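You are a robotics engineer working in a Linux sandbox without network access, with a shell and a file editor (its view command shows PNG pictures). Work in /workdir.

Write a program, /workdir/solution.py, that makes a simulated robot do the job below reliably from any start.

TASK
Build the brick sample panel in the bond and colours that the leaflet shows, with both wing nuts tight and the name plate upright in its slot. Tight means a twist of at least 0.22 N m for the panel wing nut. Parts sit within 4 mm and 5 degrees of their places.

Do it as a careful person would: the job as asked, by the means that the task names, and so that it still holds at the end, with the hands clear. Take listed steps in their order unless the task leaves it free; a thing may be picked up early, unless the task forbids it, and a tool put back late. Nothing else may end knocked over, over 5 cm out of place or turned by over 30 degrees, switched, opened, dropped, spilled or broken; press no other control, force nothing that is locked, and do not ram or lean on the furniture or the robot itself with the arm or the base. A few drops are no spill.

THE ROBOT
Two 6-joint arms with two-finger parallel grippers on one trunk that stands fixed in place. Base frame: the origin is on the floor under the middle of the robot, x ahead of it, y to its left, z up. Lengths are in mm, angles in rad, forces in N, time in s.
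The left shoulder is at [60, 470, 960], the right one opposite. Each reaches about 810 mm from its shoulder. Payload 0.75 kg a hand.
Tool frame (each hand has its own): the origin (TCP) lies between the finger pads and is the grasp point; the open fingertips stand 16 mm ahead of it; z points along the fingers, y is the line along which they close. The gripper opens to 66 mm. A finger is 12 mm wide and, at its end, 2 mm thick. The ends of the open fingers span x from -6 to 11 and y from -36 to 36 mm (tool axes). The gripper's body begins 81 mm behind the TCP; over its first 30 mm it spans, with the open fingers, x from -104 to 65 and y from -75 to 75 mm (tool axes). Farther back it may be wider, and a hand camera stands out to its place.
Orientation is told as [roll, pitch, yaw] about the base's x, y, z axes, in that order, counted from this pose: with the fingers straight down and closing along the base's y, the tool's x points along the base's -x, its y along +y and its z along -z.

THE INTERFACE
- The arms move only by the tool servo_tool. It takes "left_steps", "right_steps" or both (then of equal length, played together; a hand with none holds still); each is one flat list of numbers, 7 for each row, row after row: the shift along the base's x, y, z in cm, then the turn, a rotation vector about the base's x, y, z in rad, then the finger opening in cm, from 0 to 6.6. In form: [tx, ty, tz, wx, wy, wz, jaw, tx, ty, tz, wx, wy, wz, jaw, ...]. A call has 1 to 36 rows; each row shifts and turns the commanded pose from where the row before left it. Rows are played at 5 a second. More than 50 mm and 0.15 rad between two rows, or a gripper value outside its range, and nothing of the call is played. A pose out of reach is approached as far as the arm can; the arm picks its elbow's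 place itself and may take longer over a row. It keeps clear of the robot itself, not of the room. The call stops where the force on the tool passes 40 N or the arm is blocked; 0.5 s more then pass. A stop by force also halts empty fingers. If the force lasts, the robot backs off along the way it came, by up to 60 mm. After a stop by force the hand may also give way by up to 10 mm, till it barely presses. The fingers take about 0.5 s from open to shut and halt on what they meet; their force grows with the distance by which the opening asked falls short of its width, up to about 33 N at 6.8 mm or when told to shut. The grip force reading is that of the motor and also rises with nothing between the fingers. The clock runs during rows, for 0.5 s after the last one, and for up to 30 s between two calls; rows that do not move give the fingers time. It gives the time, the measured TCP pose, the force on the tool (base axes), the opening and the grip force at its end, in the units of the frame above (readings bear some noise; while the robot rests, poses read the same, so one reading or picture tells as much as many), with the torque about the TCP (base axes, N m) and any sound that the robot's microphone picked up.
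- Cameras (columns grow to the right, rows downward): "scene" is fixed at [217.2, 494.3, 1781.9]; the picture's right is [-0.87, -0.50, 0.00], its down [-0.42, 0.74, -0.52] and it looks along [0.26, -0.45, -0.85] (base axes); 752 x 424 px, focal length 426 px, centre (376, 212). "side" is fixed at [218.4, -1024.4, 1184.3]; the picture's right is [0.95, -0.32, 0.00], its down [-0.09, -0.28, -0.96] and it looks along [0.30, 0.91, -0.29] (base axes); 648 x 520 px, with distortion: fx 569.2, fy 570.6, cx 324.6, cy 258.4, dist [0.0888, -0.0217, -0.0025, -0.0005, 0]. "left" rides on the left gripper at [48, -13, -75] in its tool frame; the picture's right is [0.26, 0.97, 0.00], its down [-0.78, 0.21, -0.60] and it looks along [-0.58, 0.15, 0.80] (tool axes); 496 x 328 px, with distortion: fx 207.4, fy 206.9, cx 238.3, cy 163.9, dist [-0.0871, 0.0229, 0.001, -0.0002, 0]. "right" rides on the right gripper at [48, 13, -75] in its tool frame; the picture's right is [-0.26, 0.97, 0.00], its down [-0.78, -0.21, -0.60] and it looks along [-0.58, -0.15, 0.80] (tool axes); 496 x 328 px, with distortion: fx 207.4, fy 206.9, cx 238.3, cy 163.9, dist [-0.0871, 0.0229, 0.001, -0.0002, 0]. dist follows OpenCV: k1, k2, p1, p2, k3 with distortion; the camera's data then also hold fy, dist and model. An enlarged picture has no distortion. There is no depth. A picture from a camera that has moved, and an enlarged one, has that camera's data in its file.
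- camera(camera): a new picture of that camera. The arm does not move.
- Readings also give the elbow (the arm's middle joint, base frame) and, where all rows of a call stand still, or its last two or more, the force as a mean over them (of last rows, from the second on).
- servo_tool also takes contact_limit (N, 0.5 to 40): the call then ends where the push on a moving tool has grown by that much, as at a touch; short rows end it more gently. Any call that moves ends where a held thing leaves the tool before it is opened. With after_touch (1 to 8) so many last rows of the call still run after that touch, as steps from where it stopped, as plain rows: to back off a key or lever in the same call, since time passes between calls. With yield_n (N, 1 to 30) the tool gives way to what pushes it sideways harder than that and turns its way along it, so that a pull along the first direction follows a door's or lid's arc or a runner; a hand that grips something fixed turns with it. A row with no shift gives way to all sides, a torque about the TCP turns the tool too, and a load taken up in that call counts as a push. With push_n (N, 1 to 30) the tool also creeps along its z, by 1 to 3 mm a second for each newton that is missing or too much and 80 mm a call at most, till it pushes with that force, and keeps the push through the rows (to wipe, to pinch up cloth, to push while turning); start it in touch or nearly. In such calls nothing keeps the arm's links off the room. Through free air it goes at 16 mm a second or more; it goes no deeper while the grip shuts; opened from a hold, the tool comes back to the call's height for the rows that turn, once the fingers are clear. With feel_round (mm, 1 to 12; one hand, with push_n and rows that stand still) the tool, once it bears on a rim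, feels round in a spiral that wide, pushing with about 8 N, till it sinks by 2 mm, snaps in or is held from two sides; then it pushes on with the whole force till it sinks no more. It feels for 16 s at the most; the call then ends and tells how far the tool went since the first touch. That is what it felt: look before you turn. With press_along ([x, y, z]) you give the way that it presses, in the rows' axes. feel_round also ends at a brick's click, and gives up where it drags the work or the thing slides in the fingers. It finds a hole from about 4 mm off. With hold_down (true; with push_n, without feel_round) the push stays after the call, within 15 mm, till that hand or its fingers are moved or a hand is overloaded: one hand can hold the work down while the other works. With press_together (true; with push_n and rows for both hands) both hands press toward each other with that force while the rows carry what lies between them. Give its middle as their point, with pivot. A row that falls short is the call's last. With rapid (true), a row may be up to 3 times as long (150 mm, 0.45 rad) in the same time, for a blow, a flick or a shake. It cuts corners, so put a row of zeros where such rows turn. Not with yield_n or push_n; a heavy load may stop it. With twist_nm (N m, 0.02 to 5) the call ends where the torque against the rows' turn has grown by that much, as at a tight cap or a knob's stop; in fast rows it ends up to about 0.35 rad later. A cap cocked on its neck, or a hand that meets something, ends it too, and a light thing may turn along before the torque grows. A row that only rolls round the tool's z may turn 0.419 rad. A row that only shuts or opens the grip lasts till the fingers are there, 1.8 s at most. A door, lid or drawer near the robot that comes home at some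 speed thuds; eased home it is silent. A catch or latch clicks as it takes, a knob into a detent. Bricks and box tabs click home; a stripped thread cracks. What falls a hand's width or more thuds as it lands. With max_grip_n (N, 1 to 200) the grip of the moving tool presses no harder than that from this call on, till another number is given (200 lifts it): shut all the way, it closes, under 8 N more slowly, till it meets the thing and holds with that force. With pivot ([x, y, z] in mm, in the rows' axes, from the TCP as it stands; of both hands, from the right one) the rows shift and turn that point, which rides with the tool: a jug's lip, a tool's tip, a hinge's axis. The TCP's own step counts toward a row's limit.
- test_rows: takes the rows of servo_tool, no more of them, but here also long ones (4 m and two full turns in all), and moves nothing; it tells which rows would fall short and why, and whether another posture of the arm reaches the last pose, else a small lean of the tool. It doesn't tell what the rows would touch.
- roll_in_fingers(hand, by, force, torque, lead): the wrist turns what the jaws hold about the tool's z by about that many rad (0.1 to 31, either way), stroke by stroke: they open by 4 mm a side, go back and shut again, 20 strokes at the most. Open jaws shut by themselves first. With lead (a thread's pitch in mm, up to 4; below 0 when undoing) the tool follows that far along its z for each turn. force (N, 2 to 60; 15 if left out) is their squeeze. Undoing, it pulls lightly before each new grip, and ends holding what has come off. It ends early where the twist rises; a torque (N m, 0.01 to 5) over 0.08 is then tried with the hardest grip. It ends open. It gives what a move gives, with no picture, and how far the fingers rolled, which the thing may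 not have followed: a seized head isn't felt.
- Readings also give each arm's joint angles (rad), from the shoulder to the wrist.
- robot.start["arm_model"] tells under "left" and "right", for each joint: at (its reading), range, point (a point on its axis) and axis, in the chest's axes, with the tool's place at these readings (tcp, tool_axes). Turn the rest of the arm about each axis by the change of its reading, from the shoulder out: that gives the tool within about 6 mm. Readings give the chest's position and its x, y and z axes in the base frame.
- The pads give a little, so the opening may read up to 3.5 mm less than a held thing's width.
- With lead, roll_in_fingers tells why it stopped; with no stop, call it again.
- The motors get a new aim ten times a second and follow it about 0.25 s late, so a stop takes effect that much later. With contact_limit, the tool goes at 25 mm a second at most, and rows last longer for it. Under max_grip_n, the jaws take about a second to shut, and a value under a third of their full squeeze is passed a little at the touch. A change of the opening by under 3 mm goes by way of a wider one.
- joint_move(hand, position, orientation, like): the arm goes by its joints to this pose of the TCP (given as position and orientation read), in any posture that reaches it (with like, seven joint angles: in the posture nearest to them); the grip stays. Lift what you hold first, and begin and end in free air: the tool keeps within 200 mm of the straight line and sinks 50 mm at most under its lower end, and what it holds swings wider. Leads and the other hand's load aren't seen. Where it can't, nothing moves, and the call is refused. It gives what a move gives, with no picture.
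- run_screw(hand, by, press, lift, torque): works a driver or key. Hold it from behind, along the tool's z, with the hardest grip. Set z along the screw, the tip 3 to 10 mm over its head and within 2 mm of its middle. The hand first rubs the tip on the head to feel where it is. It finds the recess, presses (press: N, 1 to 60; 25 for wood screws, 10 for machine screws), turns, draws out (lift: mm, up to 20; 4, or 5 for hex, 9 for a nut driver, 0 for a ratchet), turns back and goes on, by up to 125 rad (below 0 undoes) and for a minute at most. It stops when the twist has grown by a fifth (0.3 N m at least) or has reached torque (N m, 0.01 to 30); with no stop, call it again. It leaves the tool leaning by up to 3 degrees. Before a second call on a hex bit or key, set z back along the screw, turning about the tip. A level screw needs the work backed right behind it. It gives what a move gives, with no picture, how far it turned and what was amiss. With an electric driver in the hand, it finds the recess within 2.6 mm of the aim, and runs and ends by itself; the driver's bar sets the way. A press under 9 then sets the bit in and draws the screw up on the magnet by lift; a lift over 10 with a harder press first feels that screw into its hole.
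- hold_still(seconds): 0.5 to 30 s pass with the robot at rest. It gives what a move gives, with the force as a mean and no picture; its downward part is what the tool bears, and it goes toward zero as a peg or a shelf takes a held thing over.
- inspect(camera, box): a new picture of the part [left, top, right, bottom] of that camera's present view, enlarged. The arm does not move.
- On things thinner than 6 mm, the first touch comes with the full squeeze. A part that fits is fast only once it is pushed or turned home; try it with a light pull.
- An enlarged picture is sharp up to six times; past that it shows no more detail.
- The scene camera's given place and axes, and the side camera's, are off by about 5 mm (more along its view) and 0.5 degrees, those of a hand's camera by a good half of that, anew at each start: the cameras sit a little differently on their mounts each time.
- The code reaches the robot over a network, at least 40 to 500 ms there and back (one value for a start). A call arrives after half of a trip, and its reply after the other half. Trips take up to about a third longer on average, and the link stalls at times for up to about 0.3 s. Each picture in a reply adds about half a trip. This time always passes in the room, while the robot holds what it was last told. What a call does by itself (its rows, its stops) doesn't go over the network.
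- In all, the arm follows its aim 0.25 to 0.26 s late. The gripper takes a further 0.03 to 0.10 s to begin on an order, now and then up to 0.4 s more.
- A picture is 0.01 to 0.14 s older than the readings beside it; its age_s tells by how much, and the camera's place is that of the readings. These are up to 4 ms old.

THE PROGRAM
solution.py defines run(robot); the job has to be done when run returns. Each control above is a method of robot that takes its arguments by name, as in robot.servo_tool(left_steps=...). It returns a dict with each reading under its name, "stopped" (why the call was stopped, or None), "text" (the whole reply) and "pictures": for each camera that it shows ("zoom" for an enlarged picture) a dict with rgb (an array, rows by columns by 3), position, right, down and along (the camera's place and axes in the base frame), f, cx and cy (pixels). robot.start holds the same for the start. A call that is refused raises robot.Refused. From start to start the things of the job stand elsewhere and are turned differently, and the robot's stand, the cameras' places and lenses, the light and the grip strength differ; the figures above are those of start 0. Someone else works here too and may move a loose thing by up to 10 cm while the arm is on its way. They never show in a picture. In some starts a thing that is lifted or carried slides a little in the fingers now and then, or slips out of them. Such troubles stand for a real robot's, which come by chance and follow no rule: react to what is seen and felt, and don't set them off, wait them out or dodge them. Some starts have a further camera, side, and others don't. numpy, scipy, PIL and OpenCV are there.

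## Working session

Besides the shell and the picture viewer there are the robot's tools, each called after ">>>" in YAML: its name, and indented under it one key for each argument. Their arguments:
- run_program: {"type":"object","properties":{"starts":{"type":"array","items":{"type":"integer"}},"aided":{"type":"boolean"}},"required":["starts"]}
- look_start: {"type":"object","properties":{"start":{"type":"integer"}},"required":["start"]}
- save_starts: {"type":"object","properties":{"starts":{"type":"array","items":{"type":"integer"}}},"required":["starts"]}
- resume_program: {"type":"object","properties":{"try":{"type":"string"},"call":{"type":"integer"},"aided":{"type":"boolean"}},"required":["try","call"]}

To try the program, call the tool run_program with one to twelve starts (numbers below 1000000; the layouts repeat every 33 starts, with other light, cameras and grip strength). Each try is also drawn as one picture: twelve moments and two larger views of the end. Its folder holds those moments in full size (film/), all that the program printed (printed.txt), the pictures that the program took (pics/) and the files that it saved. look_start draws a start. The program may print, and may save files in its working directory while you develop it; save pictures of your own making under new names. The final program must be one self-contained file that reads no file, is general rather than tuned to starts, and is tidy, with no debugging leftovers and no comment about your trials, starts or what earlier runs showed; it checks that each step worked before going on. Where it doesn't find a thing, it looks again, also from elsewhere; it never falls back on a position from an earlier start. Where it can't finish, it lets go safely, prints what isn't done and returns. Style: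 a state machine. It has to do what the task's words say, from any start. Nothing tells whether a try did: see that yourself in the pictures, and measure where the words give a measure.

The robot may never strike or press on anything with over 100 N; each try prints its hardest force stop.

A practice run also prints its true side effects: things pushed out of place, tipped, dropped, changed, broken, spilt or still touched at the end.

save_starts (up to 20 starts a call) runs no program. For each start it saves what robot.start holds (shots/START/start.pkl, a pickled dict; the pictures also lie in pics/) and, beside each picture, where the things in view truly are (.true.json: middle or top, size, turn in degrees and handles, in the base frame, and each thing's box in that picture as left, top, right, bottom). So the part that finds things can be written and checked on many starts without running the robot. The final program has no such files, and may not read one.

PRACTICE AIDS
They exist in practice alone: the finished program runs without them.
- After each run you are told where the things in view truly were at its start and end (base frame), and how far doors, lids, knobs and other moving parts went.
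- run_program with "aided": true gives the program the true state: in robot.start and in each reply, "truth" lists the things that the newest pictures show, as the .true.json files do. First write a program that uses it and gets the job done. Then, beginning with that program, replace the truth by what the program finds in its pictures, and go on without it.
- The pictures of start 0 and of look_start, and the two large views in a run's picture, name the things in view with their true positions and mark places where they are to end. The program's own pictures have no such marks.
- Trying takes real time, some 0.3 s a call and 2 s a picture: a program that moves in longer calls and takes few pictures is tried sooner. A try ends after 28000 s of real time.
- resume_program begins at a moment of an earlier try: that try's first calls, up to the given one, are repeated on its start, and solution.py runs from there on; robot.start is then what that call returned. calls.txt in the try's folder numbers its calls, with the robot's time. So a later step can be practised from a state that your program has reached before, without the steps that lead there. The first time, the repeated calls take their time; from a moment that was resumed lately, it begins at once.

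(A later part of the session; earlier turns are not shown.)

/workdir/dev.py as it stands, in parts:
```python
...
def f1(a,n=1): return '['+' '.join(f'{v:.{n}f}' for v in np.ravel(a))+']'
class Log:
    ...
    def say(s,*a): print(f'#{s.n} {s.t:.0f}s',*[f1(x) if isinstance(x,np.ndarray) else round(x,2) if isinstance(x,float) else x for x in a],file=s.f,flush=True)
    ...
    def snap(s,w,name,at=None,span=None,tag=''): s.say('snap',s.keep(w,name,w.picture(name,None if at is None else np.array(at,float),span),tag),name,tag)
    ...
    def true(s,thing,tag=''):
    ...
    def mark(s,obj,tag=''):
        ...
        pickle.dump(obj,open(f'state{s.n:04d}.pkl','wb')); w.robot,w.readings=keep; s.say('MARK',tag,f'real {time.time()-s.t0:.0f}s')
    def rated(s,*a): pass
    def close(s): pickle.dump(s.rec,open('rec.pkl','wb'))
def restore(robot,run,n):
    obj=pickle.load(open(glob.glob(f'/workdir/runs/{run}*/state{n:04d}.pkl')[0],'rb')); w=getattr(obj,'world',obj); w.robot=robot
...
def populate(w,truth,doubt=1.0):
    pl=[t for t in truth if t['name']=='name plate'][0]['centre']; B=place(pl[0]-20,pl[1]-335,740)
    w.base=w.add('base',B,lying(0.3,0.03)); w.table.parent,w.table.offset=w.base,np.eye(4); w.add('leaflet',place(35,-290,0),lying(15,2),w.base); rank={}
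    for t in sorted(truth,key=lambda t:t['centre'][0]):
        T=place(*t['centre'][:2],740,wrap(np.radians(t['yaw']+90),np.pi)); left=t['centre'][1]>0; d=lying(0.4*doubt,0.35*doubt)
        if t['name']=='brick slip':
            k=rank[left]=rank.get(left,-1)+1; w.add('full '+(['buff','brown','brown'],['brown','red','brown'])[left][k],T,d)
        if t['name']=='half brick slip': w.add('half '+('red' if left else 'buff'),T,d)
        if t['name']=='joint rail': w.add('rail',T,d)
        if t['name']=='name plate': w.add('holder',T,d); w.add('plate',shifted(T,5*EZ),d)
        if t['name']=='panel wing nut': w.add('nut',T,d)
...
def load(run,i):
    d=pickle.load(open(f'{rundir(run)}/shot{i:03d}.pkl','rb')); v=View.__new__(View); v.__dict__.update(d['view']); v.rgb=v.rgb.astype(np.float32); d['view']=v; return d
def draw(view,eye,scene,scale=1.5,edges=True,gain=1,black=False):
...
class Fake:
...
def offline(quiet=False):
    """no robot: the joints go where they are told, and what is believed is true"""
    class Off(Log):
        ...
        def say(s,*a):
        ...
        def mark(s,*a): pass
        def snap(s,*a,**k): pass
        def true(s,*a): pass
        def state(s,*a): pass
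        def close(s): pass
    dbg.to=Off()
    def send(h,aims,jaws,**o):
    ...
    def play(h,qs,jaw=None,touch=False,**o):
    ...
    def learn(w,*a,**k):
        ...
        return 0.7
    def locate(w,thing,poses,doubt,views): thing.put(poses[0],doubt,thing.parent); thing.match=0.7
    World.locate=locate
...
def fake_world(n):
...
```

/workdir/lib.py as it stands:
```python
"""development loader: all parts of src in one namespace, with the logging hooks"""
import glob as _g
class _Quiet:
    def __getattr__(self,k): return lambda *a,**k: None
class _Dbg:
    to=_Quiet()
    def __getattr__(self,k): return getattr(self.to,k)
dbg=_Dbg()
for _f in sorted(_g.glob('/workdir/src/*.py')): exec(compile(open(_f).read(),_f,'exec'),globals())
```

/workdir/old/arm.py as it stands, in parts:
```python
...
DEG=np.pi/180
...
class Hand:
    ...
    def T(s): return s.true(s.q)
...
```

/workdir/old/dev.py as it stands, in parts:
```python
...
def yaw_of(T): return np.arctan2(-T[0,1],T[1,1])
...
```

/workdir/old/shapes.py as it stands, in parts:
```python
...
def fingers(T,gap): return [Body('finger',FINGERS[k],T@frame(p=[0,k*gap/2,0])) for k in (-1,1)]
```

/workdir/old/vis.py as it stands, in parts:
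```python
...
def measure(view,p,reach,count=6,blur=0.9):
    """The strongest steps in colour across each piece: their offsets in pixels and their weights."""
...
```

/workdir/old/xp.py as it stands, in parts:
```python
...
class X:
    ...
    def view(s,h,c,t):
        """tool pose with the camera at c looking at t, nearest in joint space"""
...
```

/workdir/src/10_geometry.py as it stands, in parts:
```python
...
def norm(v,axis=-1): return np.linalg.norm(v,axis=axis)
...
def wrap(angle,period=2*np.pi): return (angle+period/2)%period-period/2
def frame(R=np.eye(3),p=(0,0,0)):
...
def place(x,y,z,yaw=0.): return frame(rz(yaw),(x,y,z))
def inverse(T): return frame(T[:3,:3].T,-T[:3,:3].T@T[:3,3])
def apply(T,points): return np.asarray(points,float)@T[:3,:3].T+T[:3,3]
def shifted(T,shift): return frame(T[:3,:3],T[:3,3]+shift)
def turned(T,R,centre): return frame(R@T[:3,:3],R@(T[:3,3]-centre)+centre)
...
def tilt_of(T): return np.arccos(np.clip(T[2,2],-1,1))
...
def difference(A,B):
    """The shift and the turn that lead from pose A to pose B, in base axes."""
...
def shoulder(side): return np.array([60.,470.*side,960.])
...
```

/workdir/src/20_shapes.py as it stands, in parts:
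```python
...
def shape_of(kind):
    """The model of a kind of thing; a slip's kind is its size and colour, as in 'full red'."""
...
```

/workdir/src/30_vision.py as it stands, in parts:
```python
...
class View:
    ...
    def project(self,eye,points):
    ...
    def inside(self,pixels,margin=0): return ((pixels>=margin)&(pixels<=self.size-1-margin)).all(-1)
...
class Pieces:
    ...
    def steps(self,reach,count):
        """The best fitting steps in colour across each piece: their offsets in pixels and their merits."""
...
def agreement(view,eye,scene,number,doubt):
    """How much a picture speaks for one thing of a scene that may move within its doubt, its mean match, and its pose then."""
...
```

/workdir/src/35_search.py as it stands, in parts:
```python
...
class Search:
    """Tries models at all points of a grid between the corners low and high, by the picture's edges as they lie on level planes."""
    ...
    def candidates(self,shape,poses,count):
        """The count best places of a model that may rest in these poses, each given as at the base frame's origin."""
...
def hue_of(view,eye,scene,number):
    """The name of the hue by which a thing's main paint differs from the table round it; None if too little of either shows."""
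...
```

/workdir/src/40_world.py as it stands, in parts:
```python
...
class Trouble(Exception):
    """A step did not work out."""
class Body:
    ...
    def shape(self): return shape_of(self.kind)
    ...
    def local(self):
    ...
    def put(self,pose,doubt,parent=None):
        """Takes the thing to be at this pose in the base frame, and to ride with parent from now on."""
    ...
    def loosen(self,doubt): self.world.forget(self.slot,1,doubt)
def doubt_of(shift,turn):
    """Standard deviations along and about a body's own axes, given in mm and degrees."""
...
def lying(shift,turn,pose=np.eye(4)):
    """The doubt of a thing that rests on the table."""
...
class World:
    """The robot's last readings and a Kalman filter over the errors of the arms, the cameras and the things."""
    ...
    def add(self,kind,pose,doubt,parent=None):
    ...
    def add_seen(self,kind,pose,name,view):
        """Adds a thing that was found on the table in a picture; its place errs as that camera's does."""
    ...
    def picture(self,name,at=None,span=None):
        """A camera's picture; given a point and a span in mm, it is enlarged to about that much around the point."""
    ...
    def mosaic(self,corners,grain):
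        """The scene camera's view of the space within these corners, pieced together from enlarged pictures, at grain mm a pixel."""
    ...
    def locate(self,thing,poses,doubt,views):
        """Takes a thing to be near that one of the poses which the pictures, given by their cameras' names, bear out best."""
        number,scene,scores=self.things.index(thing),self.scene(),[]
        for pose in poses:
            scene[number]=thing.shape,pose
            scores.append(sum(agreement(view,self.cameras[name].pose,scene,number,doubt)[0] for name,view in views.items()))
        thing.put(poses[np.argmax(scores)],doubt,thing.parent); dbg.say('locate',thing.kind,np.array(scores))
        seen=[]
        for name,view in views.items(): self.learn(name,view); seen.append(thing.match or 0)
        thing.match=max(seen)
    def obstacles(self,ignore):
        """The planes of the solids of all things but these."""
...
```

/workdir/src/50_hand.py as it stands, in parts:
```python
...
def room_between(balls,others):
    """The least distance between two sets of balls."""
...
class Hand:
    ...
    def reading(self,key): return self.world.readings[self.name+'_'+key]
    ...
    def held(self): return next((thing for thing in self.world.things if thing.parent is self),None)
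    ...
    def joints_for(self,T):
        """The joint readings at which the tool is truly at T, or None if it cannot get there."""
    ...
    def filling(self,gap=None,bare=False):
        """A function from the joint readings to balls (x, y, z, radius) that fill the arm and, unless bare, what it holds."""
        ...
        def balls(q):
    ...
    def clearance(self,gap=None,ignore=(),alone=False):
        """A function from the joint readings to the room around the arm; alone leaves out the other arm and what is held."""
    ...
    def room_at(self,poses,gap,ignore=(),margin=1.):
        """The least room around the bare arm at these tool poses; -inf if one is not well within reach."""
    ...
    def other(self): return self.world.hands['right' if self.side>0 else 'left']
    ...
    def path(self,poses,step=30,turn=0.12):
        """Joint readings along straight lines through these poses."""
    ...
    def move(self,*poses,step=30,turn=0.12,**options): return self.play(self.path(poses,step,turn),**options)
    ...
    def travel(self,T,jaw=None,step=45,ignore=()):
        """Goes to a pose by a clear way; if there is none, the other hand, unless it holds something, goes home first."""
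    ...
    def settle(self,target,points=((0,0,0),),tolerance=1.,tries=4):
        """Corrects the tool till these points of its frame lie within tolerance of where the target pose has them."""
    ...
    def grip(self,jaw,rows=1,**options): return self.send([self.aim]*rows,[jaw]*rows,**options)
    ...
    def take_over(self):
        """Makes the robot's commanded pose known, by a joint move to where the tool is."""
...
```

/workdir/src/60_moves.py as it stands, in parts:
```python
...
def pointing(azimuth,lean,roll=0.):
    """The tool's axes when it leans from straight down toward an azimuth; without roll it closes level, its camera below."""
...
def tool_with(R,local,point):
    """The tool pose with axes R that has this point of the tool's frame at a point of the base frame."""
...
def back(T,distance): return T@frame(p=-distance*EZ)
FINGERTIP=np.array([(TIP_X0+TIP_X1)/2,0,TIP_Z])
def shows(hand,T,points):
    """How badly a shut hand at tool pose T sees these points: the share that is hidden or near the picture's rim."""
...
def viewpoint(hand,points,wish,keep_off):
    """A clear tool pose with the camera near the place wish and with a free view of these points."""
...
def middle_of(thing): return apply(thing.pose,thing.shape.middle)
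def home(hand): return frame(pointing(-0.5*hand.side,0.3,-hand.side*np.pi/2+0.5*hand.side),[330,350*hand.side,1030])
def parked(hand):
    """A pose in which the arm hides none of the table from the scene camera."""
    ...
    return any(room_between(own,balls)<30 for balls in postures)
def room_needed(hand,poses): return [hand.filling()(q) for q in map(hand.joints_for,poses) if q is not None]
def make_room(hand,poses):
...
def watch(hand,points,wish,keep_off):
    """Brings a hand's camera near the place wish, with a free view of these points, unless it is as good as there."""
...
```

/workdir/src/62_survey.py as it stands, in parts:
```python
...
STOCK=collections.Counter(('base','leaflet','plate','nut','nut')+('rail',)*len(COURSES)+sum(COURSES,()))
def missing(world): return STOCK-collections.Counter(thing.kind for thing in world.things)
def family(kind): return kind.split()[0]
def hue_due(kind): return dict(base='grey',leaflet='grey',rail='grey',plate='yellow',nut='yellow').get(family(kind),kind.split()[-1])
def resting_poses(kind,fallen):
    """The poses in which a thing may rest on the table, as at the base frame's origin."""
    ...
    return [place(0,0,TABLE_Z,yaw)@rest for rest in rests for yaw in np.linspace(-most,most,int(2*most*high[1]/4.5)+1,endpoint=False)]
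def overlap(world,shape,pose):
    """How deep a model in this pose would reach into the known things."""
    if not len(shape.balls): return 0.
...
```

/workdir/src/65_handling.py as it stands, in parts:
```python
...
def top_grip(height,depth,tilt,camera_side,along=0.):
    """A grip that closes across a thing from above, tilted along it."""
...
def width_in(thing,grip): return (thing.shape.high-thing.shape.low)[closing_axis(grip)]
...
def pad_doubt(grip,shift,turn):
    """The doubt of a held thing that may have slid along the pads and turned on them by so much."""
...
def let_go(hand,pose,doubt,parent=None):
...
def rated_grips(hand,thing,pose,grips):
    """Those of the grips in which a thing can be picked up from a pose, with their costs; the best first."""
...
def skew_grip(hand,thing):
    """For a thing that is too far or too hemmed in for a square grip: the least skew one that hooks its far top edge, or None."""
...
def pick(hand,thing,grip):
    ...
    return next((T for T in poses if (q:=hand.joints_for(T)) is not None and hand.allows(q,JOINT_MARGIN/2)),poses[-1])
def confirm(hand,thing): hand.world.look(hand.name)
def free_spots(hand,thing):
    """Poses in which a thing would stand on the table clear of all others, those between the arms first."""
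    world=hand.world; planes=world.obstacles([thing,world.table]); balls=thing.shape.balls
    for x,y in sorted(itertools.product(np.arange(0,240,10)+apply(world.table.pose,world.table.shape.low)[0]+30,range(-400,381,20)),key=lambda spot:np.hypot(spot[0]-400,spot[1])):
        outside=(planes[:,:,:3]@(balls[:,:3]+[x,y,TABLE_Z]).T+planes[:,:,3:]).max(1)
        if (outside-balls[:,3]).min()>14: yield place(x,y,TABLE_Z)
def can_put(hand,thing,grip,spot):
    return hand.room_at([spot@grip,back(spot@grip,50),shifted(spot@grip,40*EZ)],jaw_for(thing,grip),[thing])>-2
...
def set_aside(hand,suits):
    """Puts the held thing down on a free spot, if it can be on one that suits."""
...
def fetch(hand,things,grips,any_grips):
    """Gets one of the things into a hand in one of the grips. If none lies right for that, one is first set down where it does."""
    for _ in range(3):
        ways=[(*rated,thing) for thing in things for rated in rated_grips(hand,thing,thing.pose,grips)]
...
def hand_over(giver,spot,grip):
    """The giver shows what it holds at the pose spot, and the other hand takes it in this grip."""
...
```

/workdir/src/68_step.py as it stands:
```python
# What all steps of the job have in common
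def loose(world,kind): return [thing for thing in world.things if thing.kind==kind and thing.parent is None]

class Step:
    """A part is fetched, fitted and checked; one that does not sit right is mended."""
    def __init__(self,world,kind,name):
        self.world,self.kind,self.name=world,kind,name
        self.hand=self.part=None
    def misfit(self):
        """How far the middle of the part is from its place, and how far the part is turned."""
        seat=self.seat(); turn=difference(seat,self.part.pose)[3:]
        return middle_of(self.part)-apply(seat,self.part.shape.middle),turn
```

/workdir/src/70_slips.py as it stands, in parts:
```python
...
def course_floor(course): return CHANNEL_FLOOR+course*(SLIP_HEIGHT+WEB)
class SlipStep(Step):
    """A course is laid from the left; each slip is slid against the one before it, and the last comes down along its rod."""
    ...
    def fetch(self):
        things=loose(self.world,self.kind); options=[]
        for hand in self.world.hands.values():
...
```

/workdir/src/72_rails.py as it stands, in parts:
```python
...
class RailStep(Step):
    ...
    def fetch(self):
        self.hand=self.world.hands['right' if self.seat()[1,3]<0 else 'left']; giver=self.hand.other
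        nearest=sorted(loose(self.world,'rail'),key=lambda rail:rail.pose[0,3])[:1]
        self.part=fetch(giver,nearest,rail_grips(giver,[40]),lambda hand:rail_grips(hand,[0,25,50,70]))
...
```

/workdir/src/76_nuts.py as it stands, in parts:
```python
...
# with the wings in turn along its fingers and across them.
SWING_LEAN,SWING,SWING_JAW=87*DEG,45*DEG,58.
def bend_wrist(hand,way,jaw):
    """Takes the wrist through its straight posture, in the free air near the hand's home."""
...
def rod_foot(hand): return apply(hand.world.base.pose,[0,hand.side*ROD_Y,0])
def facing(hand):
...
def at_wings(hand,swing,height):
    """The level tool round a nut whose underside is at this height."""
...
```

```bash
cd /workdir; cp -r src old/src_$(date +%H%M); python3 - <<'EOF'
import re
def sub(path,old,new,count=1):
    s=open(path).read(); assert old in s,(path,old); open(path,'w').write(s.replace(old,new,count))
s=open('src/62_survey.py').read()
head=s[:s.index('def overlap')]
open('src/62_survey.py','w').write(head+'''def has_room(world,shape,pose):
    """Whether a model in this pose would be on the table and hardly reach into the known things."""
    table=world.table; at=apply(inverse(table.pose),pose[:3,3])
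    if (at<table.shape.low)[:2].any() or (at>table.shape.high)[:2].any(): return False
    if not len(shape.balls): return True
    planes=world.obstacles([thing for thing in world.things if thing.kind in ('table','holder')])
    outside=(planes[:,:,:3]@apply(pose,shape.balls[:,:3]).T+planes[:,:,3:]).max(1)
    return (shape.balls[:,3]-outside).max()<6
def spot(world,name,view,fallen):
    """Searches a picture for the things that are missing, the large ones first, and adds those that it shows."""
    eye=world.cameras[name].pose; grid=apply(world.table.pose,np.mgrid[-360:260:20,-600:601:20,0:1].reshape(3,-1).T)
    grid=grid[view.inside(view.project(eye,grid))&((grid-eye[:3,3])@eye[:3,2]>0),:2]; found=[]
    if len(grid)<20: return
    search=Search(view,eye,grid.min(0),grid.max(0))
    def rate(model,pose):
        scene=world.scene()+[(shape_of(model),pose)]
        hue=hue_of(view,eye,scene,len(scene)-1) if has_room(world,*scene[-1]) else None
        kind=next((kind for kind in missing(world) if family(kind)==family(model) and hue_due(kind)==hue),None)
        if kind is None: return 0,None,pose
        scene[-1]=shape_of(kind if ' ' in kind else model),pose
        score,match,pose=agreement(view,eye,scene,len(scene)-1,lying(2,120/shape_of(model).high[1],pose))
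        return score*(match>0.3),kind,pose
    for model in ('base','leaflet','rail','full buff','half buff','plate in holder','plate','nut'):
        def wanted(): return family(model) in map(family,missing(world))
        poses=resting_poses(model,fallen)
        rated=[rate(model,pose) for pose in search.candidates(shape_of(model),poses,80)] if wanted() and poses else []
        while wanted():
            rated=sorted((entry for entry in rated if entry[0]>2),key=lambda entry:-entry[0])
            if not rated: break
            score,kind,pose=rate(model,rated.pop(0)[2])
            if score<=2: continue
            if rated and score<0.9*rated[0][0]: rated.append((score,kind,pose)); continue
            score,kind,pose=max((rate(model,slid) for slid in slides(pose,min(100,0.6*shape_of(model).high[1]))),key=lambda entry:entry[0])
            if score>2: found+=take_in(world,kind,model,pose,name,view); dbg.say('found',kind,pose[:3,3],yaw_of(pose)/DEG,score)
    if found: world.learn(name,view,found)
def slides(pose,reach):
    """A pose, and others up to reach from it along the thing's length, where only its ends tell them apart."""
    return [pose@place(0,y,0) for y in sorted(np.arange(-(reach//6),reach//6+1)*6,key=abs)]
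def take_in(world,kind,model,pose,name,view):
    if model=='plate in holder':
        world.things=[thing for thing in world.things if thing.kind!='holder']
        holder=world.add_seen(model,pose,name,view); holder.kind='holder'
        return [holder,world.add(kind,frame(p=HOLDER_FLOOR*EZ),doubt_of((0.4,0.7,0.2),(0.1,2,0.4)),holder)]
    thing=world.add_seen(kind,pose,name,view)
    if kind=='base': world.base=thing; world.table.parent,world.table.offset=thing,np.eye(4)
    return [thing]
def loose(world,kinds):
    """The things of these kinds that are neither built in nor held."""
    return [thing for thing in world.things if thing.kind in kinds and thing is not world.base and thing.parent not in (world.base,*world.hands.values())]
def review(world,name,view,fallen):
    """Learns from a picture and searches it for the things that are missing or that it does not bear out."""
    if world.learn(name,view)<0.4 and name!='scene' and world.base is not None: return
    doubtful=[thing for thing in loose(world,STOCK) if thing.match is not None and thing.match<0.27]
    hues=[hue_of(view,world.cameras[name].pose,world.scene(),world.things.index(thing)) for thing in doubtful]
    dbg.say('doubtful',*[(thing.kind,f'{thing.match:.2f}',hue) for thing,hue in zip(doubtful,hues)])
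    world.things=[thing for thing in world.things if thing not in doubtful]
    if missing(world): spot(world,name,view,fallen)
    for thing,hue in zip(doubtful,hues):
        if hue in (None,hue_due(thing.kind)) and missing(world)[thing.kind]: world.things.append(thing)
def survey(world):
    """Looks over the table with the scene camera, and with the hands' cameras at the start and while something is missing."""
    first=world.base is None
    for name in ('right','left'): world.hands[name].travel(parked(world.hands[name]),0)
    review(world,'scene',world.mosaic(list(itertools.product((310,830),(-570,530),(TABLE_Z,TABLE_Z+60))),1.3),not first)
    for name,x,y in (('left',480,300),('left',660,300),('right',500,-420),('right',560,-100)):
        if first or missing(world):
            hand=world.hands[name]; points=[[x+dx,y+dy,TABLE_Z+20] for dx in (-150,0,150) for dy in (-110,110)]
            hand.travel(viewpoint(hand,points,[min(x-130,420),0.9*y,1150],[]),0); review(world,name,world.picture(name),not first)
    dbg.say('missing',dict(missing(world)))
    if world.base is None: raise Trouble("the panel's base is not found")
''')
sub('src/62_survey.py',"thing.parent not in (world.base,*world.hands.values())]","(thing.parent is None or thing.parent not in (world.base,*world.hands.values()))]")
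sub('src/62_survey.py',"(thing.parent is None or thing.parent not in (world.base,*world.hands.values()))]","(thing.parent is None or thing.parent in holders)]")
sub('src/62_survey.py','''built in nor held."""
''','''built in nor held."""
    holders=[thing for thing in world.things if thing.kind=='holder']
''')
sub('src/40_world.py','''        """Takes a thing to be near that one of the poses which the pictures, given by their cameras' names, bear out best."""''',
'''        """Takes a thing to be near that pose which the pictures, given by their cameras' names, bear out best; the first is its own."""''')
sub('src/40_world.py',"""        thing.put(poses[np.argmax(scores)],doubt,thing.parent); dbg.say('locate',thing.kind,np.array(scores))
""","""        if max(scores)>scores[0]+1.5: thing.put(poses[np.argmax(scores)],doubt,thing.parent); dbg.say('RELOCATED',np.argmax(scores),np.array(scores))
        else: thing.loosen(doubt)
""")
sub('src/40_world.py',"""self.learn(name,view); seen.append(thing.match or 0)
        thing.match=max(seen)""","""self.learn(name,view); seen.append(thing.match or 0)
        thing.match=max(seen); dbg.say('located',thing.kind,f1(seen,2))""".replace('f1(seen,2)','np.array(seen)*10'))
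sub('src/65_handling.py',"def confirm(hand,thing): hand.world.look(hand.name)\n",'''def confirm(hand,thing):
    """Makes sure, from the hand that hovers over it, that a thing still is where it was."""
    world=hand.world; view=world.picture(hand.name); world.locate(thing,slides(thing.pose,0.3*thing.shape.high[1]),lying(1.5,0.7,thing.pose),{hand.name:view})
    hue=hue_of(view,hand.camera.pose,world.scene(),world.things.index(thing)); dbg.say('confirm',thing.match,hue)
    if thing.match<(0.15 if hue in (None,hue_due(thing.kind)) else 0.3):
        world.things.remove(thing)
        raise Trouble(f'the {thing.kind} is not where it was')
''')
sub('src/65_handling.py','''    """Gets one of the things into a hand in one of the grips. If none lies right for that, one is first set down where it does."""
''','''    """Gets one of the things into a hand in one of the grips. If none lies right for that, one is first set down where it does."""
''')
open('src/68_step.py','w').write('''# What all steps of the job have in common
class Step:
    """A part is fetched, fitted and checked; one that does not sit right is mended."""
    def __init__(self,world,kind,name):
        self.world,self.kind,self.name=world,kind,name
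        self.hand=self.part=None; self.mends=self.troubles=0
    def stock(self):
        things=loose(self.world,[self.kind])
        if not things: raise Trouble(f'no {self.kind} is found')
        return things
    def misfit(self):
        """How far the middle of the part is from its place, and how far the part is turned."""
        seat=self.seat(); turn=difference(seat,self.part.pose)[3:]
        return middle_of(self.part)-apply(seat,self.part.shape.middle),turn
    def passable(self):
        """Whether the part is within the job's limits, though it did not pass the stricter check."""
        shift,turn=self.misfit()
        return norm(shift)<4.5 and norm(turn)<5.5*DEG
    def mend(self): """Without a remedy of its own, a step is only checked again."""
''')
sub('src/70_slips.py',"things=loose(self.world,self.kind)","things=self.stock()")
sub('src/72_rails.py',"sorted(loose(self.world,'rail'),","sorted(self.stock(),")
open('src/74_plate.py','w').write('''# The name plate. The panel leaves no room for an upright hand, so the plate goes into the mouth of its slot
# leaning and with one corner first; the near finger then stands it up, and it drops in.
PLATE_DIP,FORK=4*DEG,11.
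def plate_grips(hand):
    return [top_grip(PLATE_HEIGHT,13,-hand.side*tilt,-hand.side*camera_side,27*hand.side) for tilt in np.array([30,40,20,50])*DEG for camera_side in (1,-1)]

class PlateStep(Step):
    """The hand on the holder's side passes the plate to the other one, which reaches the slot better."""
    def __init__(self,world):
        super().__init__(world,'plate','the name plate'); self.lean=self.grip=None
    def seat(self): return self.world.base.pose@place(SLOT_X,0,FOOT_THICK)
    def leaning(self,lean,x,y,z,dip=0.):
        """The plate's pose when its near lower corner on the right is at x, y, z from the right end of the slot's mouth."""
        return self.seat()@frame(ry(-lean)@rx(dip),(x,y-SLOT_LENGTH/2,z+SLOT_TOP-FOOT_THICK))@frame(p=(PLATE_THICK/2,PLATE_LENGTH/2,0))
    def at(self,x,y,z,dip): return self.leaning(self.lean,x,y,z,dip)@inverse(self.part.local)
    def corners(self):
        """The x, y and z of both near lower corners, in the same measure."""
        ends=[[-PLATE_THICK/2,y,0] for y in (-PLATE_LENGTH/2,PLATE_LENGTH/2)]
        return (apply(inverse(self.seat())@self.part.pose,ends)-[0,-SLOT_LENGTH/2,SLOT_TOP-FOOT_THICK]).T
    def least_lean(self,grip):
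        for lean in np.arange(14,37,2)*DEG:
            poses=[self.leaning(lean,*at)@grip for at in ((2,6,25,PLATE_DIP),(2,6,-4,PLATE_DIP),(-4,-2,-6),(3+36*np.sin(lean),1,-10))]
            if self.hand.room_at(poses,FORK+4,[self.part])>3: return lean
        return np.inf
    def fetch(self):
        self.hand,self.part=self.world.hands['right'],self.stock()[0]; hand,giver,plate=self.hand,self.hand.other,self.part
        given=next((grip for _,grip in rated_grips(giver,plate,plate.pose,plate_grips(giver))),None)
        if given is None: given=skew_grip(giver,plate)
        if given is None: raise Trouble('the name plate cannot be reached')
        pick(giver,plate,given); spot=place(470,0,930); shown=room_needed(giver,[spot@inverse(plate.local)],True)
        def fits(grip): return all(room_between(own,balls)>4 for own in room_needed(hand,[spot@grip]) for balls in shown)
        hand_over(giver,spot,min(plate_grips(hand),key=lambda grip:self.least_lean(grip)+(not fits(grip))+0.1*abs(grip[1,2])))
    def look(self):
        self.world.look(self.hand.other.name,apply(self.seat(),[0,0,30]),170); self.world.look(self.hand.name)
    def fit(self):
        hand=self.hand; self.lean=self.least_lean(inverse(self.part.local)); dbg.say('lean',self.lean/DEG)
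        if self.lean==np.inf: raise Trouble('the name plate cannot be set in with this grip')
        middle=apply(self.seat(),[0,0,25]); points=middle+[[0,y,z] for y in (-50,0,50) for z in (0,40)]
        watch(hand.other,points,middle+[-130,130,110],room_needed(hand,[self.at(2,6,z,PLATE_DIP) for z in (0,60,120)]))
        hand.travel(self.at(2,6,25,PLATE_DIP))
        for _ in range(3):
            self.part.loosen(pad_doubt(inverse(self.part.local),2,1.5)); self.look(); dbg.true(self.part,'hover')
            hand.settle(self.at(2,6,6,PLATE_DIP),tolerance=1,tries=3); self.look()
            if self.land(): return self.stand_up()
            hand.move(self.at(0,3,15,PLATE_DIP),step=6,touch=True)
        raise Trouble('the name plate does not go into its slot')
    def land(self):
        """Draws the low corner into the slot and against its end, and then lets the other corner down."""
        hand=self.hand
        hand.move(self.at(2,6,-3,PLATE_DIP),self.at(-4,6,-6,PLATE_DIP),step=3,touch=True); dbg.say('corner',self.corners()); dbg.state(hand); dbg.snap(self.world,hand.other.name,middle_of(self.part),150)
        hand.move(self.at(-4,-4,-6,PLATE_DIP),step=3,touch=True); dbg.say('slid',self.corners()); dbg.state(hand)
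        hand.move(self.at(-4,-3,-7,-0.5*DEG),step=3,turn=0.02,touch=True); dbg.say('level',self.corners()); dbg.state(hand)
        self.part.loosen(pad_doubt(inverse(self.part.local),1,1.5)); self.look(); x,_,z=self.corners(); dbg.say('seen',self.corners()); dbg.true(self.part)
        return z.max()<-1 and x.min()>-5
    def fork(self,x,jaw):
        """The tool's pose with the tip of the near pad at x from the near face of the plate in its place."""
        corner=np.array([TIP_X0 if self.grip[2,0]>0 else TIP_X1,0,TIP_Z]); R=(self.leaning(self.lean,0,0,0)@self.grip)[:3,:3]
        return tool_with(R,corner-np.sign(self.grip[0,1])*jaw/2*EY,apply(self.seat(),[x-PLATE_THICK/2,apply(self.grip,corner)[1],PLATE_HEIGHT-9]))
    def stand_up(self):
        hand=self.hand; self.grip=inverse(self.part.local); here=hand.pose; ahead=shifted(here,3*here[:3,1]*np.sign(here[0,1]))
        let_go(hand,self.seat(),doubt_of((1,1,2),(1.5,5,0.5)),self.world.base)
        hand.play([hand.joints_for(T) for T in (here,ahead,ahead)],[5,FORK,FORK],touch=True); dbg.snap(self.world,hand.other.name,middle_of(self.part),150)
        hand.move(self.fork(0,FORK),step=3,touch=True); dbg.say('miss',difference(self.fork(0,FORK),hand.pose)[:3]); dbg.snap(self.world,hand.other.name,middle_of(self.part),150)
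        hand.move(back(hand.pose,35),step=12,touch=True)
    def check(self):
        self.look(); shift,turn=self.misfit(); dbg.true(self.part,'stood'); dbg.say('rel',shift,turn/DEG,self.part.match)
        return norm(shift)<3 and norm(turn)<3.5*DEG
''')
sub('src/60_moves.py',"def room_needed(hand,poses): return [hand.filling()(q)","def room_needed(hand,poses,bare=False): return [hand.filling(None,bare)(q)")
s=open('src/76_nuts.py').read()
open('src/76_nuts.py','w').write(s+'''def nut_grips(leans): return [tool_with(pointing(azimuth,lean*DEG),FINGERTIP-7*EZ,17*EZ) for lean in leans for azimuth in (0,np.pi)]

class NutStep(Step):
    def __init__(self,world,name):
        super().__init__(world,'nut',f'the {name} wing nut'); self.hand=world.hands[name]; self.tight=False
    def seat(self): return self.world.base.pose@place(0,self.hand.side*ROD_Y,course_floor(len(COURSES)))
    def height(self): return self.part.pose[2,3]-self.seat()[2,3]
    def fetch(self):
        nearest=min(self.stock(),key=lambda nut:norm(nut.pose[:3,3]-shoulder(self.hand.side)))
        self.part=fetch(self.hand,[nearest],nut_grips((48,44,52)),lambda hand:nut_grips((30,15,45,0)))
    def on_rod(self,swing,z):
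        """The tool's pose when the held nut is upright at z over the rod's tip."""
        tip=rod_foot(self.hand)+ROD_TOP*EZ; T=place(*tip+z*EZ)@inverse(self.part.local)
        return turned(T,rz(facing(self.hand)+swing-np.arctan2(T[1,2],T[0,2])),tip)
    def fit(self):
        self.start_on_rod(); self.run_down()
    def start_on_rod(self):
        world,hand,nut=self.world,self.hand,self.part; tip=rod_foot(hand)+ROD_TOP*EZ
        def reaches(swing): return hand.room_at([self.on_rod(swing,z) for z in (25,-8)]+[self.on_rod(-swing,-8),back(self.on_rod(-swing,-8),45)],54)>2
        swing=next((swing for swing in np.arange(30,0,-5)*DEG if reaches(swing)),0.); dbg.say('swing',swing/DEG)
        def look(): world.look(hand.other.name,tip,90); world.look(hand.name); dbg.say('nut',nut.pose[:3,3]-tip,tilt_of(nut.pose)/DEG,nut.match); dbg.true(nut)
        watch(hand.other,[tip,tip+30*EZ],tip+[-130,-170*hand.side,50],room_needed(hand,[self.on_rod(k*swing,z) for k in (-1,1) for z in (0,60)]))
        hand.travel(self.on_rod(swing,20)); nut.loosen(pad_doubt(inverse(nut.local),2,5)); look()
        for _ in range(4):
            hand.settle(self.on_rod(swing,4),[nut.local[:3,3]],0.7,3); look(); hand.settle(self.on_rod(swing,3),[nut.local[:3,3]],0.7,2)
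            hand.move(self.on_rod(swing,-9),step=3,touch=True); nut.loosen(pad_doubt(inverse(nut.local),1,3)); look()
            if nut.pose[2,3]<tip[2]-2.5 and norm(nut.pose[:2,3]-tip[:2])<2.5: break
        else: raise Trouble('the wing nut does not go on its rod')
        hand.move(self.on_rod(-swing,-9),touch=True); dbg.state(hand,'turned')
        let_go(hand,place(*tip-6*EZ,yaw_of(nut.pose)),doubt_of((0.3,0.3,1.5),(1,1,6)),world.base)
        hand.grip(54); hand.move(back(hand.pose,45),step=15,touch=True); look()
    def run_down(self):
        """Turns the nut till it has stalled in two strokes on end."""
        world,hand,nut=self.world,self.hand,self.part; swing,stalls=0.,0
        hand.other.travel(home(hand.other)); bend_wrist(hand,-1,SWING_JAW)
        hand.travel(back(at_wings(hand,0,nut.pose[2,3]+5),60),SWING_JAW); world.look(hand.name); hand.move(at_wings(hand,0,nut.pose[2,3]),step=20)
        for stroke in range(40):
            swing,stalled=self.stroke(swing,stalls>0); stalls=stalls+1 if stalled else 0
            if stalls==2: break
        self.tight=stalls==2
        hand.move(back(hand.pose,60),step=20); bend_wrist(hand,1,SWING_JAW)
    def arc(self,start,end,lower=0.,turn=0.14):
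        poses=[at_wings(self.hand,swing,self.part.pose[2,3]-lower) for swing in np.linspace(start,end,int(abs(end-start)/turn)+2)[1:]]
        return self.hand.path(poses,turn=1)
    def stroke(self,swing,slowly):
        """One stroke from the swing at which the open hand stands; gives the swing at its end and whether the nut stalled."""
        world,hand,nut=self.world,self.hand,self.part; square=wrap(yaw_of(nut.pose)-facing(hand)-25*DEG,np.pi/2)+25*DEG; start=min(square,SWING)
        hand.play(self.arc(swing,start)); hand.settle(at_wings(hand,start,nut.pose[2,3]),tolerance=2.5,tries=2)
        hand.grip(0); before=np.array(hand.reading('wrist_torque')); dbg.state(hand,f'shut at {start/DEG:.0f}')
        why=hand.play(self.arc(start,max(-SWING,start-0.5) if slowly else -SWING,1,0.04 if slowly else 0.13),touch=True,twist_nm=TWIST)
        swing=wrap(np.arctan2(*hand.pose[1::-1,2])-facing(hand)); dbg.state(hand,f'end at {swing/DEG:.0f} {why}')
        hand.grip(SWING_JAW)
        if why: hand.take_over()
        turns=np.linspace(swing-square,0,int(abs(swing-square)/0.25)+2); pose=place(*rod_foot(hand)[:2],nut.pose[2,3],yaw_of(nut.pose))
        poses=[pose@place(0,0,turn*PITCH/2/np.pi,turn) for turn in turns]; doubt=doubt_of((0.2,0.2,0.5),(0.3,0.3,5))
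        nut.put(poses[0],doubt/2,world.base); world.locate(nut,poses,doubt,{hand.name:world.picture(hand.name)})
        lag=wrap(yaw_of(nut.pose)-yaw_of(poses[0])); dbg.say('height',self.height(),'lag',lag/DEG,nut.match); dbg.true(nut)
        return swing,self.height()<2.5 and (bool(why) or lag>15*DEG)
    def check(self): return self.tight
    def passable(self): return self.tight
    def mend(self): self.run_down()
''')
sub('src/76_nuts.py',"SWING_LEAN,SWING,SWING_JAW=87*DEG,45*DEG,58.","SWING_LEAN,SWING,SWING_JAW,PITCH,TWIST=87*DEG,45*DEG,58.,1.25,0.4")
os_=__import__('os'); os_.remove('src/80_steps.py')
open('src/80_job.py','w').write('''# The job as a state machine
def panel_steps(world):
    return [step for course,kinds in enumerate(COURSES) for step in [SlipStep(world,course,number) for number in range(len(kinds))]+[RailStep(world,course)]]

class Job:
    """Each state is a method that returns the next state. A trouble in any state leads to recover."""
    def __init__(self,robot):
        self.world=world=World(robot); self.troubles=0
        self.steps=panel_steps(world)+[PlateStep(world),NutStep(world,'right'),NutStep(world,'left')]; self.undone=[]
    @property
    def step(self): return self.steps[0]
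    def run(self):
        state=self.start
        while state is not None:
            try: dbg.say('STATE',state.__name__,self.steps and self.step.name); state=state()
            except (Trouble,self.world.robot.Refused) as trouble:
                print(f'Trouble: {trouble}'); dbg.trouble(self); state=self.after_trouble(state)
        for step in self.undone+self.steps: print(f'Not done: {step.name}')
    def after_trouble(self,state):
        if state in (self.give_up,self.finish): return self.finish if state==self.give_up else None
        self.troubles+=1; self.step.troubles+=1
        return self.recover if self.step.troubles<=4 and self.troubles<=12 else self.give_up
    def start(self):
        for hand in self.world.hands.values():
            self.world.learn(hand.name,self.world.lenses[hand.name],hand.fingers); hand.take_over()
        return self.survey
    def survey(self):
        survey(self.world)
        return self.choose
    def choose(self):
        if not self.steps: return self.finish
        part=self.step.part
        if part not in self.world.things: return self.fetch
        return self.check if part.parent is self.world.base else self.fit if part.parent is self.step.hand else self.fetch
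    def fetch(self):
        self.step.fetch()
        return self.fit
    def fit(self):
        self.step.fit()
        return self.check
    def check(self):
        if not self.step.check():
            if self.step.mends<2: return self.mend
            if not self.step.passable(): return self.give_up
        self.steps.pop(0); dbg.mark(self.world)
        return self.choose
    def mend(self):
        self.step.mends+=1; self.step.mend()
        return self.check
    def recover(self):
        """Keeps a part that is still held for fitting, for another try; else clears the hands and looks over the table."""
        for hand in self.world.hands.values(): hand.take_over(); drop_lost(hand)
        step=self.step
        if step.part is not None and step.part.parent in (step.hand,self.world.base) and step.part in self.world.things: return self.choose
        for hand in self.world.hands.values(): clear(hand)
        return self.survey
    def give_up(self):
        for hand in self.world.hands.values(): hand.take_over(); drop_lost(hand); clear(hand)
        return self.finish
    def finish(self):
        for hand in self.world.hands.values(): hand.travel(home(hand))
        return None

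def drop_lost(hand):
    """Forgets a thing that has left the fingers."""
    thing=hand.held
    if thing is not None and hand.gap<0.4*width_in(thing,inverse(thing.local)):
        hand.world.things.remove(thing); hand.load=0.
def clear(hand):
    """Leaves a hand empty, a little back from where it was and with its wrist bent the usual way."""
    if hand.held is not None: set_aside(hand,lambda spot:True)
    elif hand.jaw==0 and hand.gap>1.5: hand.grip(hand.gap+14)
    if hand.clearance()(hand.q)<10: hand.move(back(hand.pose,40),step=15,touch=True)
    bend_wrist(hand,1,None)
def run(robot): Job(robot).run()
''')
sub('dev.py',"    def rated(s,*a): pass\n","    def rated(s,*a): pass\n    def trouble(s,job): s.say('TROUBLE',traceback.format_exc()[-700:]); s.snap(job.world,'scene',tag='trouble')\n")
sub('dev.py',"        def state(s,*a): pass\n","        def state(s,*a): pass\n        def trouble(s,job): print(traceback.format_exc()[-700:])\n")
sub('dev.py',"if t['name']=='name plate': w.add('holder',T,d); w.add('plate',shifted(T,5*EZ),d)","if t['name']=='name plate': w.add('plate',frame(p=HOLDER_FLOOR*EZ),doubt_of((0.4,0.7,0.2),(0.1,2,0.4)),w.add('holder',T,d))")
sub('dev.py',"    def locate(w,thing,poses,doubt,views): thing.put(poses[0],doubt,thing.parent); thing.match=0.7","    def locate(w,thing,poses,doubt,views): thing.match=0.7\n    lib.hue_of=lambda *a:None")
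EOF
export OMP_NUM_THREADS=1; (python3 t5.py 5 12 17 9 11 > v/t5_a.txt 2>&1 &) ; cat > t9.py <<'EOF'
from dev import *
import sys
def panel(w):
    for st in panel_steps(w):
        t=loose(w,[st.kind])[0]; t.put(st.seat(),doubt_of(0.3,0.1),w.base)
for n in map(int,sys.argv[1:]):
    offline(); w,L,R=fake_world(n); panel(w); print('=====',n)
    w.add('nut',place(672,292,740,0.6) if n%2 else place(530,450,740,-0.6),lying(1,1))
    try:
        st=PlateStep(w); st.fetch(); print(st.part.local.round(2)); st.fit()
        for name in ('right','left'):
            st=NutStep(w,name); st.fetch(); st.start_on_rod(); h=st.hand
            h.other.travel(home(h.other)); bend_wrist(h,-1,58); h.travel(back(at_wings(h,0,1018),60),58); h.move(at_wings(h,0,1013))
            for z in (1013,1005):
                print('room',[round(h.room_at([at_wings(h,s,z)],58,[st.part]),1) for s in np.linspace(-SWING,SWING,7)],[round(h.clearance(58,[st.part])(h.joints_for(at_wings(h,s,z))),1) for s in (-SWING,SWING)])
            h.move(back(h.pose,60)); bend_wrist(h,1,58)
    except Trouble: print(traceback.format_exc()[-900:])
EOF
python3 t9.py 0 3 16 2>&1 | cut -c1-170
```

```text
===== 0
0s skew [-37.5 8.6 7.0 25.4] -1 -2.78
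0s pick plate left [690.0 275.0 745.0] z [0.2 -0.6 -0.8] skew 11.14
4s confirm 0.7 None
6s miss [0.0 0.0 0.0]
8s skew 0.0 0.7
und(2)); st.fit()
                     ~~~~~~~~^^
  File "/workdir/src/74_plate.py", line 32, in fetch
    hand_over(giver,spot,min(plate_grips(hand),key=lambda grip:self.least_lean(grip)+(not fits(grip))+0.1*abs(grip[1,2])))
    ~~~~~~~~~^^^^^^^^^^^^^^^^^^^^^^^^^^^^^^^^^^^^^^^^^^^^^^^^^^^^^^^^^^^^^^^^^^^^^^^^^^^^^^^^^^^^^^^^^^^^^^^^^^^^^^^^^^^^^
  File "/workdir/src/65_handling.py", line 131, in hand_over
    jaw=jaw_for(thing,grip)+12; taker.travel(back(spot@grip,110),jaw); giver.travel(spot@given); taker.move(target(70)); thing.loosen(pad_doubt(given,2,1.5))
                                ~~~~~~~~~~~~^^^^^^^^^^^^^^^^^^^^^^^^^
  File "/workdir/src/50_hand.py", line 216, in travel
    if goal is None: raise Trouble(f'the {self.name} hand cannot reach a pose')
                     ^^^^^^^^^^^^^^^^^^^^^^^^^^^^^^^^^^^^^^^^^^^^^^^^^^^^^^^^^^
lib.Trouble: the right hand cannot reach a pose

===== 3
0s pick plate left [640.0 325.0 745.0] z [0.0 -0.5 -0.9] skew 0.0
4s confirm 0.7 None
6s miss [0.0 -0.0 0.0]
und(2)); st.fit()
                     ~~~~~~~~^^
  File "/workdir/src/74_plate.py", line 32, in fetch
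    hand_over(giver,spot,min(plate_grips(hand),key=lambda grip:self.least_lean(grip)+(not fits(grip))+0.1*abs(grip[1,2])))
    ~~~~~~~~~^^^^^^^^^^^^^^^^^^^^^^^^^^^^^^^^^^^^^^^^^^^^^^^^^^^^^^^^^^^^^^^^^^^^^^^^^^^^^^^^^^^^^^^^^^^^^^^^^^^^^^^^^^^^^
  File "/workdir/src/65_handling.py", line 131, in hand_over
    jaw=jaw_for(thing,grip)+12; taker.travel(back(spot@grip,110),jaw); giver.travel(spot@given); taker.move(target(70)); thing.loosen(pad_doubt(given,2,1.5))
                                ~~~~~~~~~~~~^^^^^^^^^^^^^^^^^^^^^^^^^
  File "/workdir/src/50_hand.py", line 216, in travel
    if goal is None: raise Trouble(f'the {self.name} hand cannot reach a pose')
                     ^^^^^^^^^^^^^^^^^^^^^^^^^^^^^^^^^^^^^^^^^^^^^^^^^^^^^^^^^^
lib.Trouble: the right hand cannot reach a pose

===== 16
0s pick plate left [640.0 275.0 745.0] z [0.0 -0.5 -0.9] skew 0.0
4s confirm 0.7 None
6s miss [-0.0 0.0 0.0]
und(2)); st.fit()
                     ~~~~~~~~^^
  File "/workdir/src/74_plate.py", line 32, in fetch
    hand_over(giver,spot,min(plate_grips(hand),key=lambda grip:self.least_lean(grip)+(not fits(grip))+0.1*abs(grip[1,2])))
    ~~~~~~~~~^^^^^^^^^^^^^^^^^^^^^^^^^^^^^^^^^^^^^^^^^^^^^^^^^^^^^^^^^^^^^^^^^^^^^^^^^^^^^^^^^^^^^^^^^^^^^^^^^^^^^^^^^^^^^
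  File "/workdir/src/65_handling.py", line 131, in hand_over
    jaw=jaw_for(thing,grip)+12; taker.travel(back(spot@grip,110),jaw); giver.travel(spot@given); taker.move(target(70)); thing.loosen(pad_doubt(given,2,1.5))
                                ~~~~~~~~~~~~^^^^^^^^^^^^^^^^^^^^^^^^^
  File "/workdir/src/50_hand.py", line 216, in travel
    if goal is None: raise Trouble(f'the {self.name} hand cannot reach a pose')
                     ^^^^^^^^^^^^^^^^^^^^^^^^^^^^^^^^^^^^^^^^^^^^^^^^^^^^^^^^^^
lib.Trouble: the right hand cannot reach a pose
```

```bash
cd /workdir; export OMP_NUM_THREADS=1; cat v/t5_a.txt | grep -v "^    [lrs]" | cut -c1-150; cat > t10.py <<'EOF'
from dev import *
import sys
def panel(w):
    for st in panel_steps(w):
        t=loose(w,[st.kind])[0]; t.put(st.seat(),doubt_of(0.3,0.1),w.base)
for n in (0,3,16):
    offline(); w,L,R=fake_world(n); panel(w); st=PlateStep(w); st.hand=R; st.part=pl=st.stock()[0]
    print(n,'leans',[round(st.least_lean(g)/DEG) if st.least_lean(g)<9 else None for g in plate_grips(R)])
    for tip in (0,4,8,10,12,14):
        print(' tip',tip,[round(L.room_at([pl.pose@G,back(pl.pose@G,35),back(pl.pose@G,60),shifted(pl.pose@G,20*EZ)],22,[pl],0.3),1) for g in plate_grips(L) for G in [turned(g,ry(-tip*DEG),38*EZ)]])
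for x,z,lean in itertools.product((430,480),(830,880),(0,20,35)):
    spot=frame(ry(-lean*DEG),(x,0,z))
    print(x,z,lean,''.join('x' if R.room_at([spot@g,back(spot@g,110)],30,[pl])>10 else '.' for g in plate_grips(R)),''.join('x' if L.room_at([spot@g,back(spot@g,60)],30,[pl])>10 else '.' for g in plate_grips(L)))
spot=frame(ry(-20*DEG),(450,0,850))
for gl in plate_grips(L):
    print([round(float(room_between(R.filling(30,True)(R.joints_for(spot@g)),L.filling(3,True)(L.joints_for(spot@gl))))) for g in plate_grips(R)])
EOF
python3 t10.py 2>&1 | sed 's/np.float32//g' | cut -c1-170
```

```text
0 leans [32, 32, 36, 36, 30, 28, None, None]
 tip 0 [-inf, -inf, -inf, -inf, -inf, -inf, -inf, -inf]
 tip 4 [-inf, -inf, -inf, -inf, -inf, -inf, -inf, -inf]
 tip 8 [-inf, -inf, -inf, -inf, -inf, -inf, -inf, -inf]
 tip 10 [-inf, -inf, -inf, -inf, -inf, -inf, -inf, -inf]
 tip 12 [-inf, -inf, -inf, -inf, (16.9), -inf, -inf, -inf]
 tip 14 [(15.7), (15.8), -inf, -inf, (16.5), (16.6), -inf, -inf]
3 leans [None, None, None, None, 30, 28, None, None]
 tip 0 [(18.7), (18.8), (17.9), (18.1), (19.5), (19.6), -inf, (17.4)]
 tip 4 [(17.8), (17.9), (17.1), (17.2), (18.6), (18.7), (16.3), (16.5)]
 tip 8 [(17.0), (17.1), (16.2), (16.3), (17.7), (17.8), (15.5), (15.6)]
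 tip 10 [(16.5), (16.6), (15.8), (15.9), (17.3), (17.4), (15.1), (15.2)]
 tip 12 [(16.1), (16.2), (15.4), (15.5), (16.9), (17.0), (14.7), (14.8)]
 tip 14 [(15.7), (15.8), (15.0), (15.1), (16.5), (16.6), (14.3), (14.4)]
16 leans [None, None, 36, None, 30, 28, None, None]
 tip 0 [(18.7), (18.8), (17.9), (18.1), (19.5), (19.6), (17.2), (17.4)]
 tip 4 [(17.8), (17.9), (17.1), (17.2), (18.6), (18.7), (16.3), (16.5)]
 tip 8 [(17.0), (17.1), (16.2), (16.3), (17.7), (17.8), (15.5), (15.6)]
 tip 10 [(16.5), (16.6), (15.8), (15.9), (17.3), (17.4), (15.1), (15.2)]
 tip 12 [(16.1), (16.2), (15.4), (15.5), (16.9), (17.0), (14.7), (14.8)]
 tip 14 [(15.7), (15.8), (15.0), (15.1), (16.5), (16.6), (14.3), (14.4)]
430 830 0 xxxxxxxx xxxxxxxx
430 830 20 xxxxxxxx xxxxxxxx
430 830 35 .....xx. .....xx.
430 880 0 xxxxxxxx xxxxxxxx
430 880 20 xxxxxxxx xxxxxxxx
430 880 35 .....xx. .....xx.
480 830 0 xxxxxxxx xxxxxxxx
480 830 20 xxxxxxxx xxxxxxxx
480 830 35 ....xxx. ....xxx.
480 880 0 xxxxx.xx xxxxxxxx
480 880 20 xxxxxxxx xxxxxxxx
480 880 35 xx..xxxx xx..xxxx
[33, 26, 48, 48, 14, 6, 49, 48]
[26, -15, 42, 12, 15, -29, 48, 38]
[48, 42, 48, 48, 33, 19, 49, 49]
[48, 12, 48, 38, 32, -13, 49, 49]
[14, 15, 33, 32, -5, 0, 48, 48]
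[6, -29, 19, -13, 0, -29, 37, 12]
[49, 48, 49, 49, 48, 37, 50, 50]
[48, 38, 49, 49, 48, 12, 50, 50]
```

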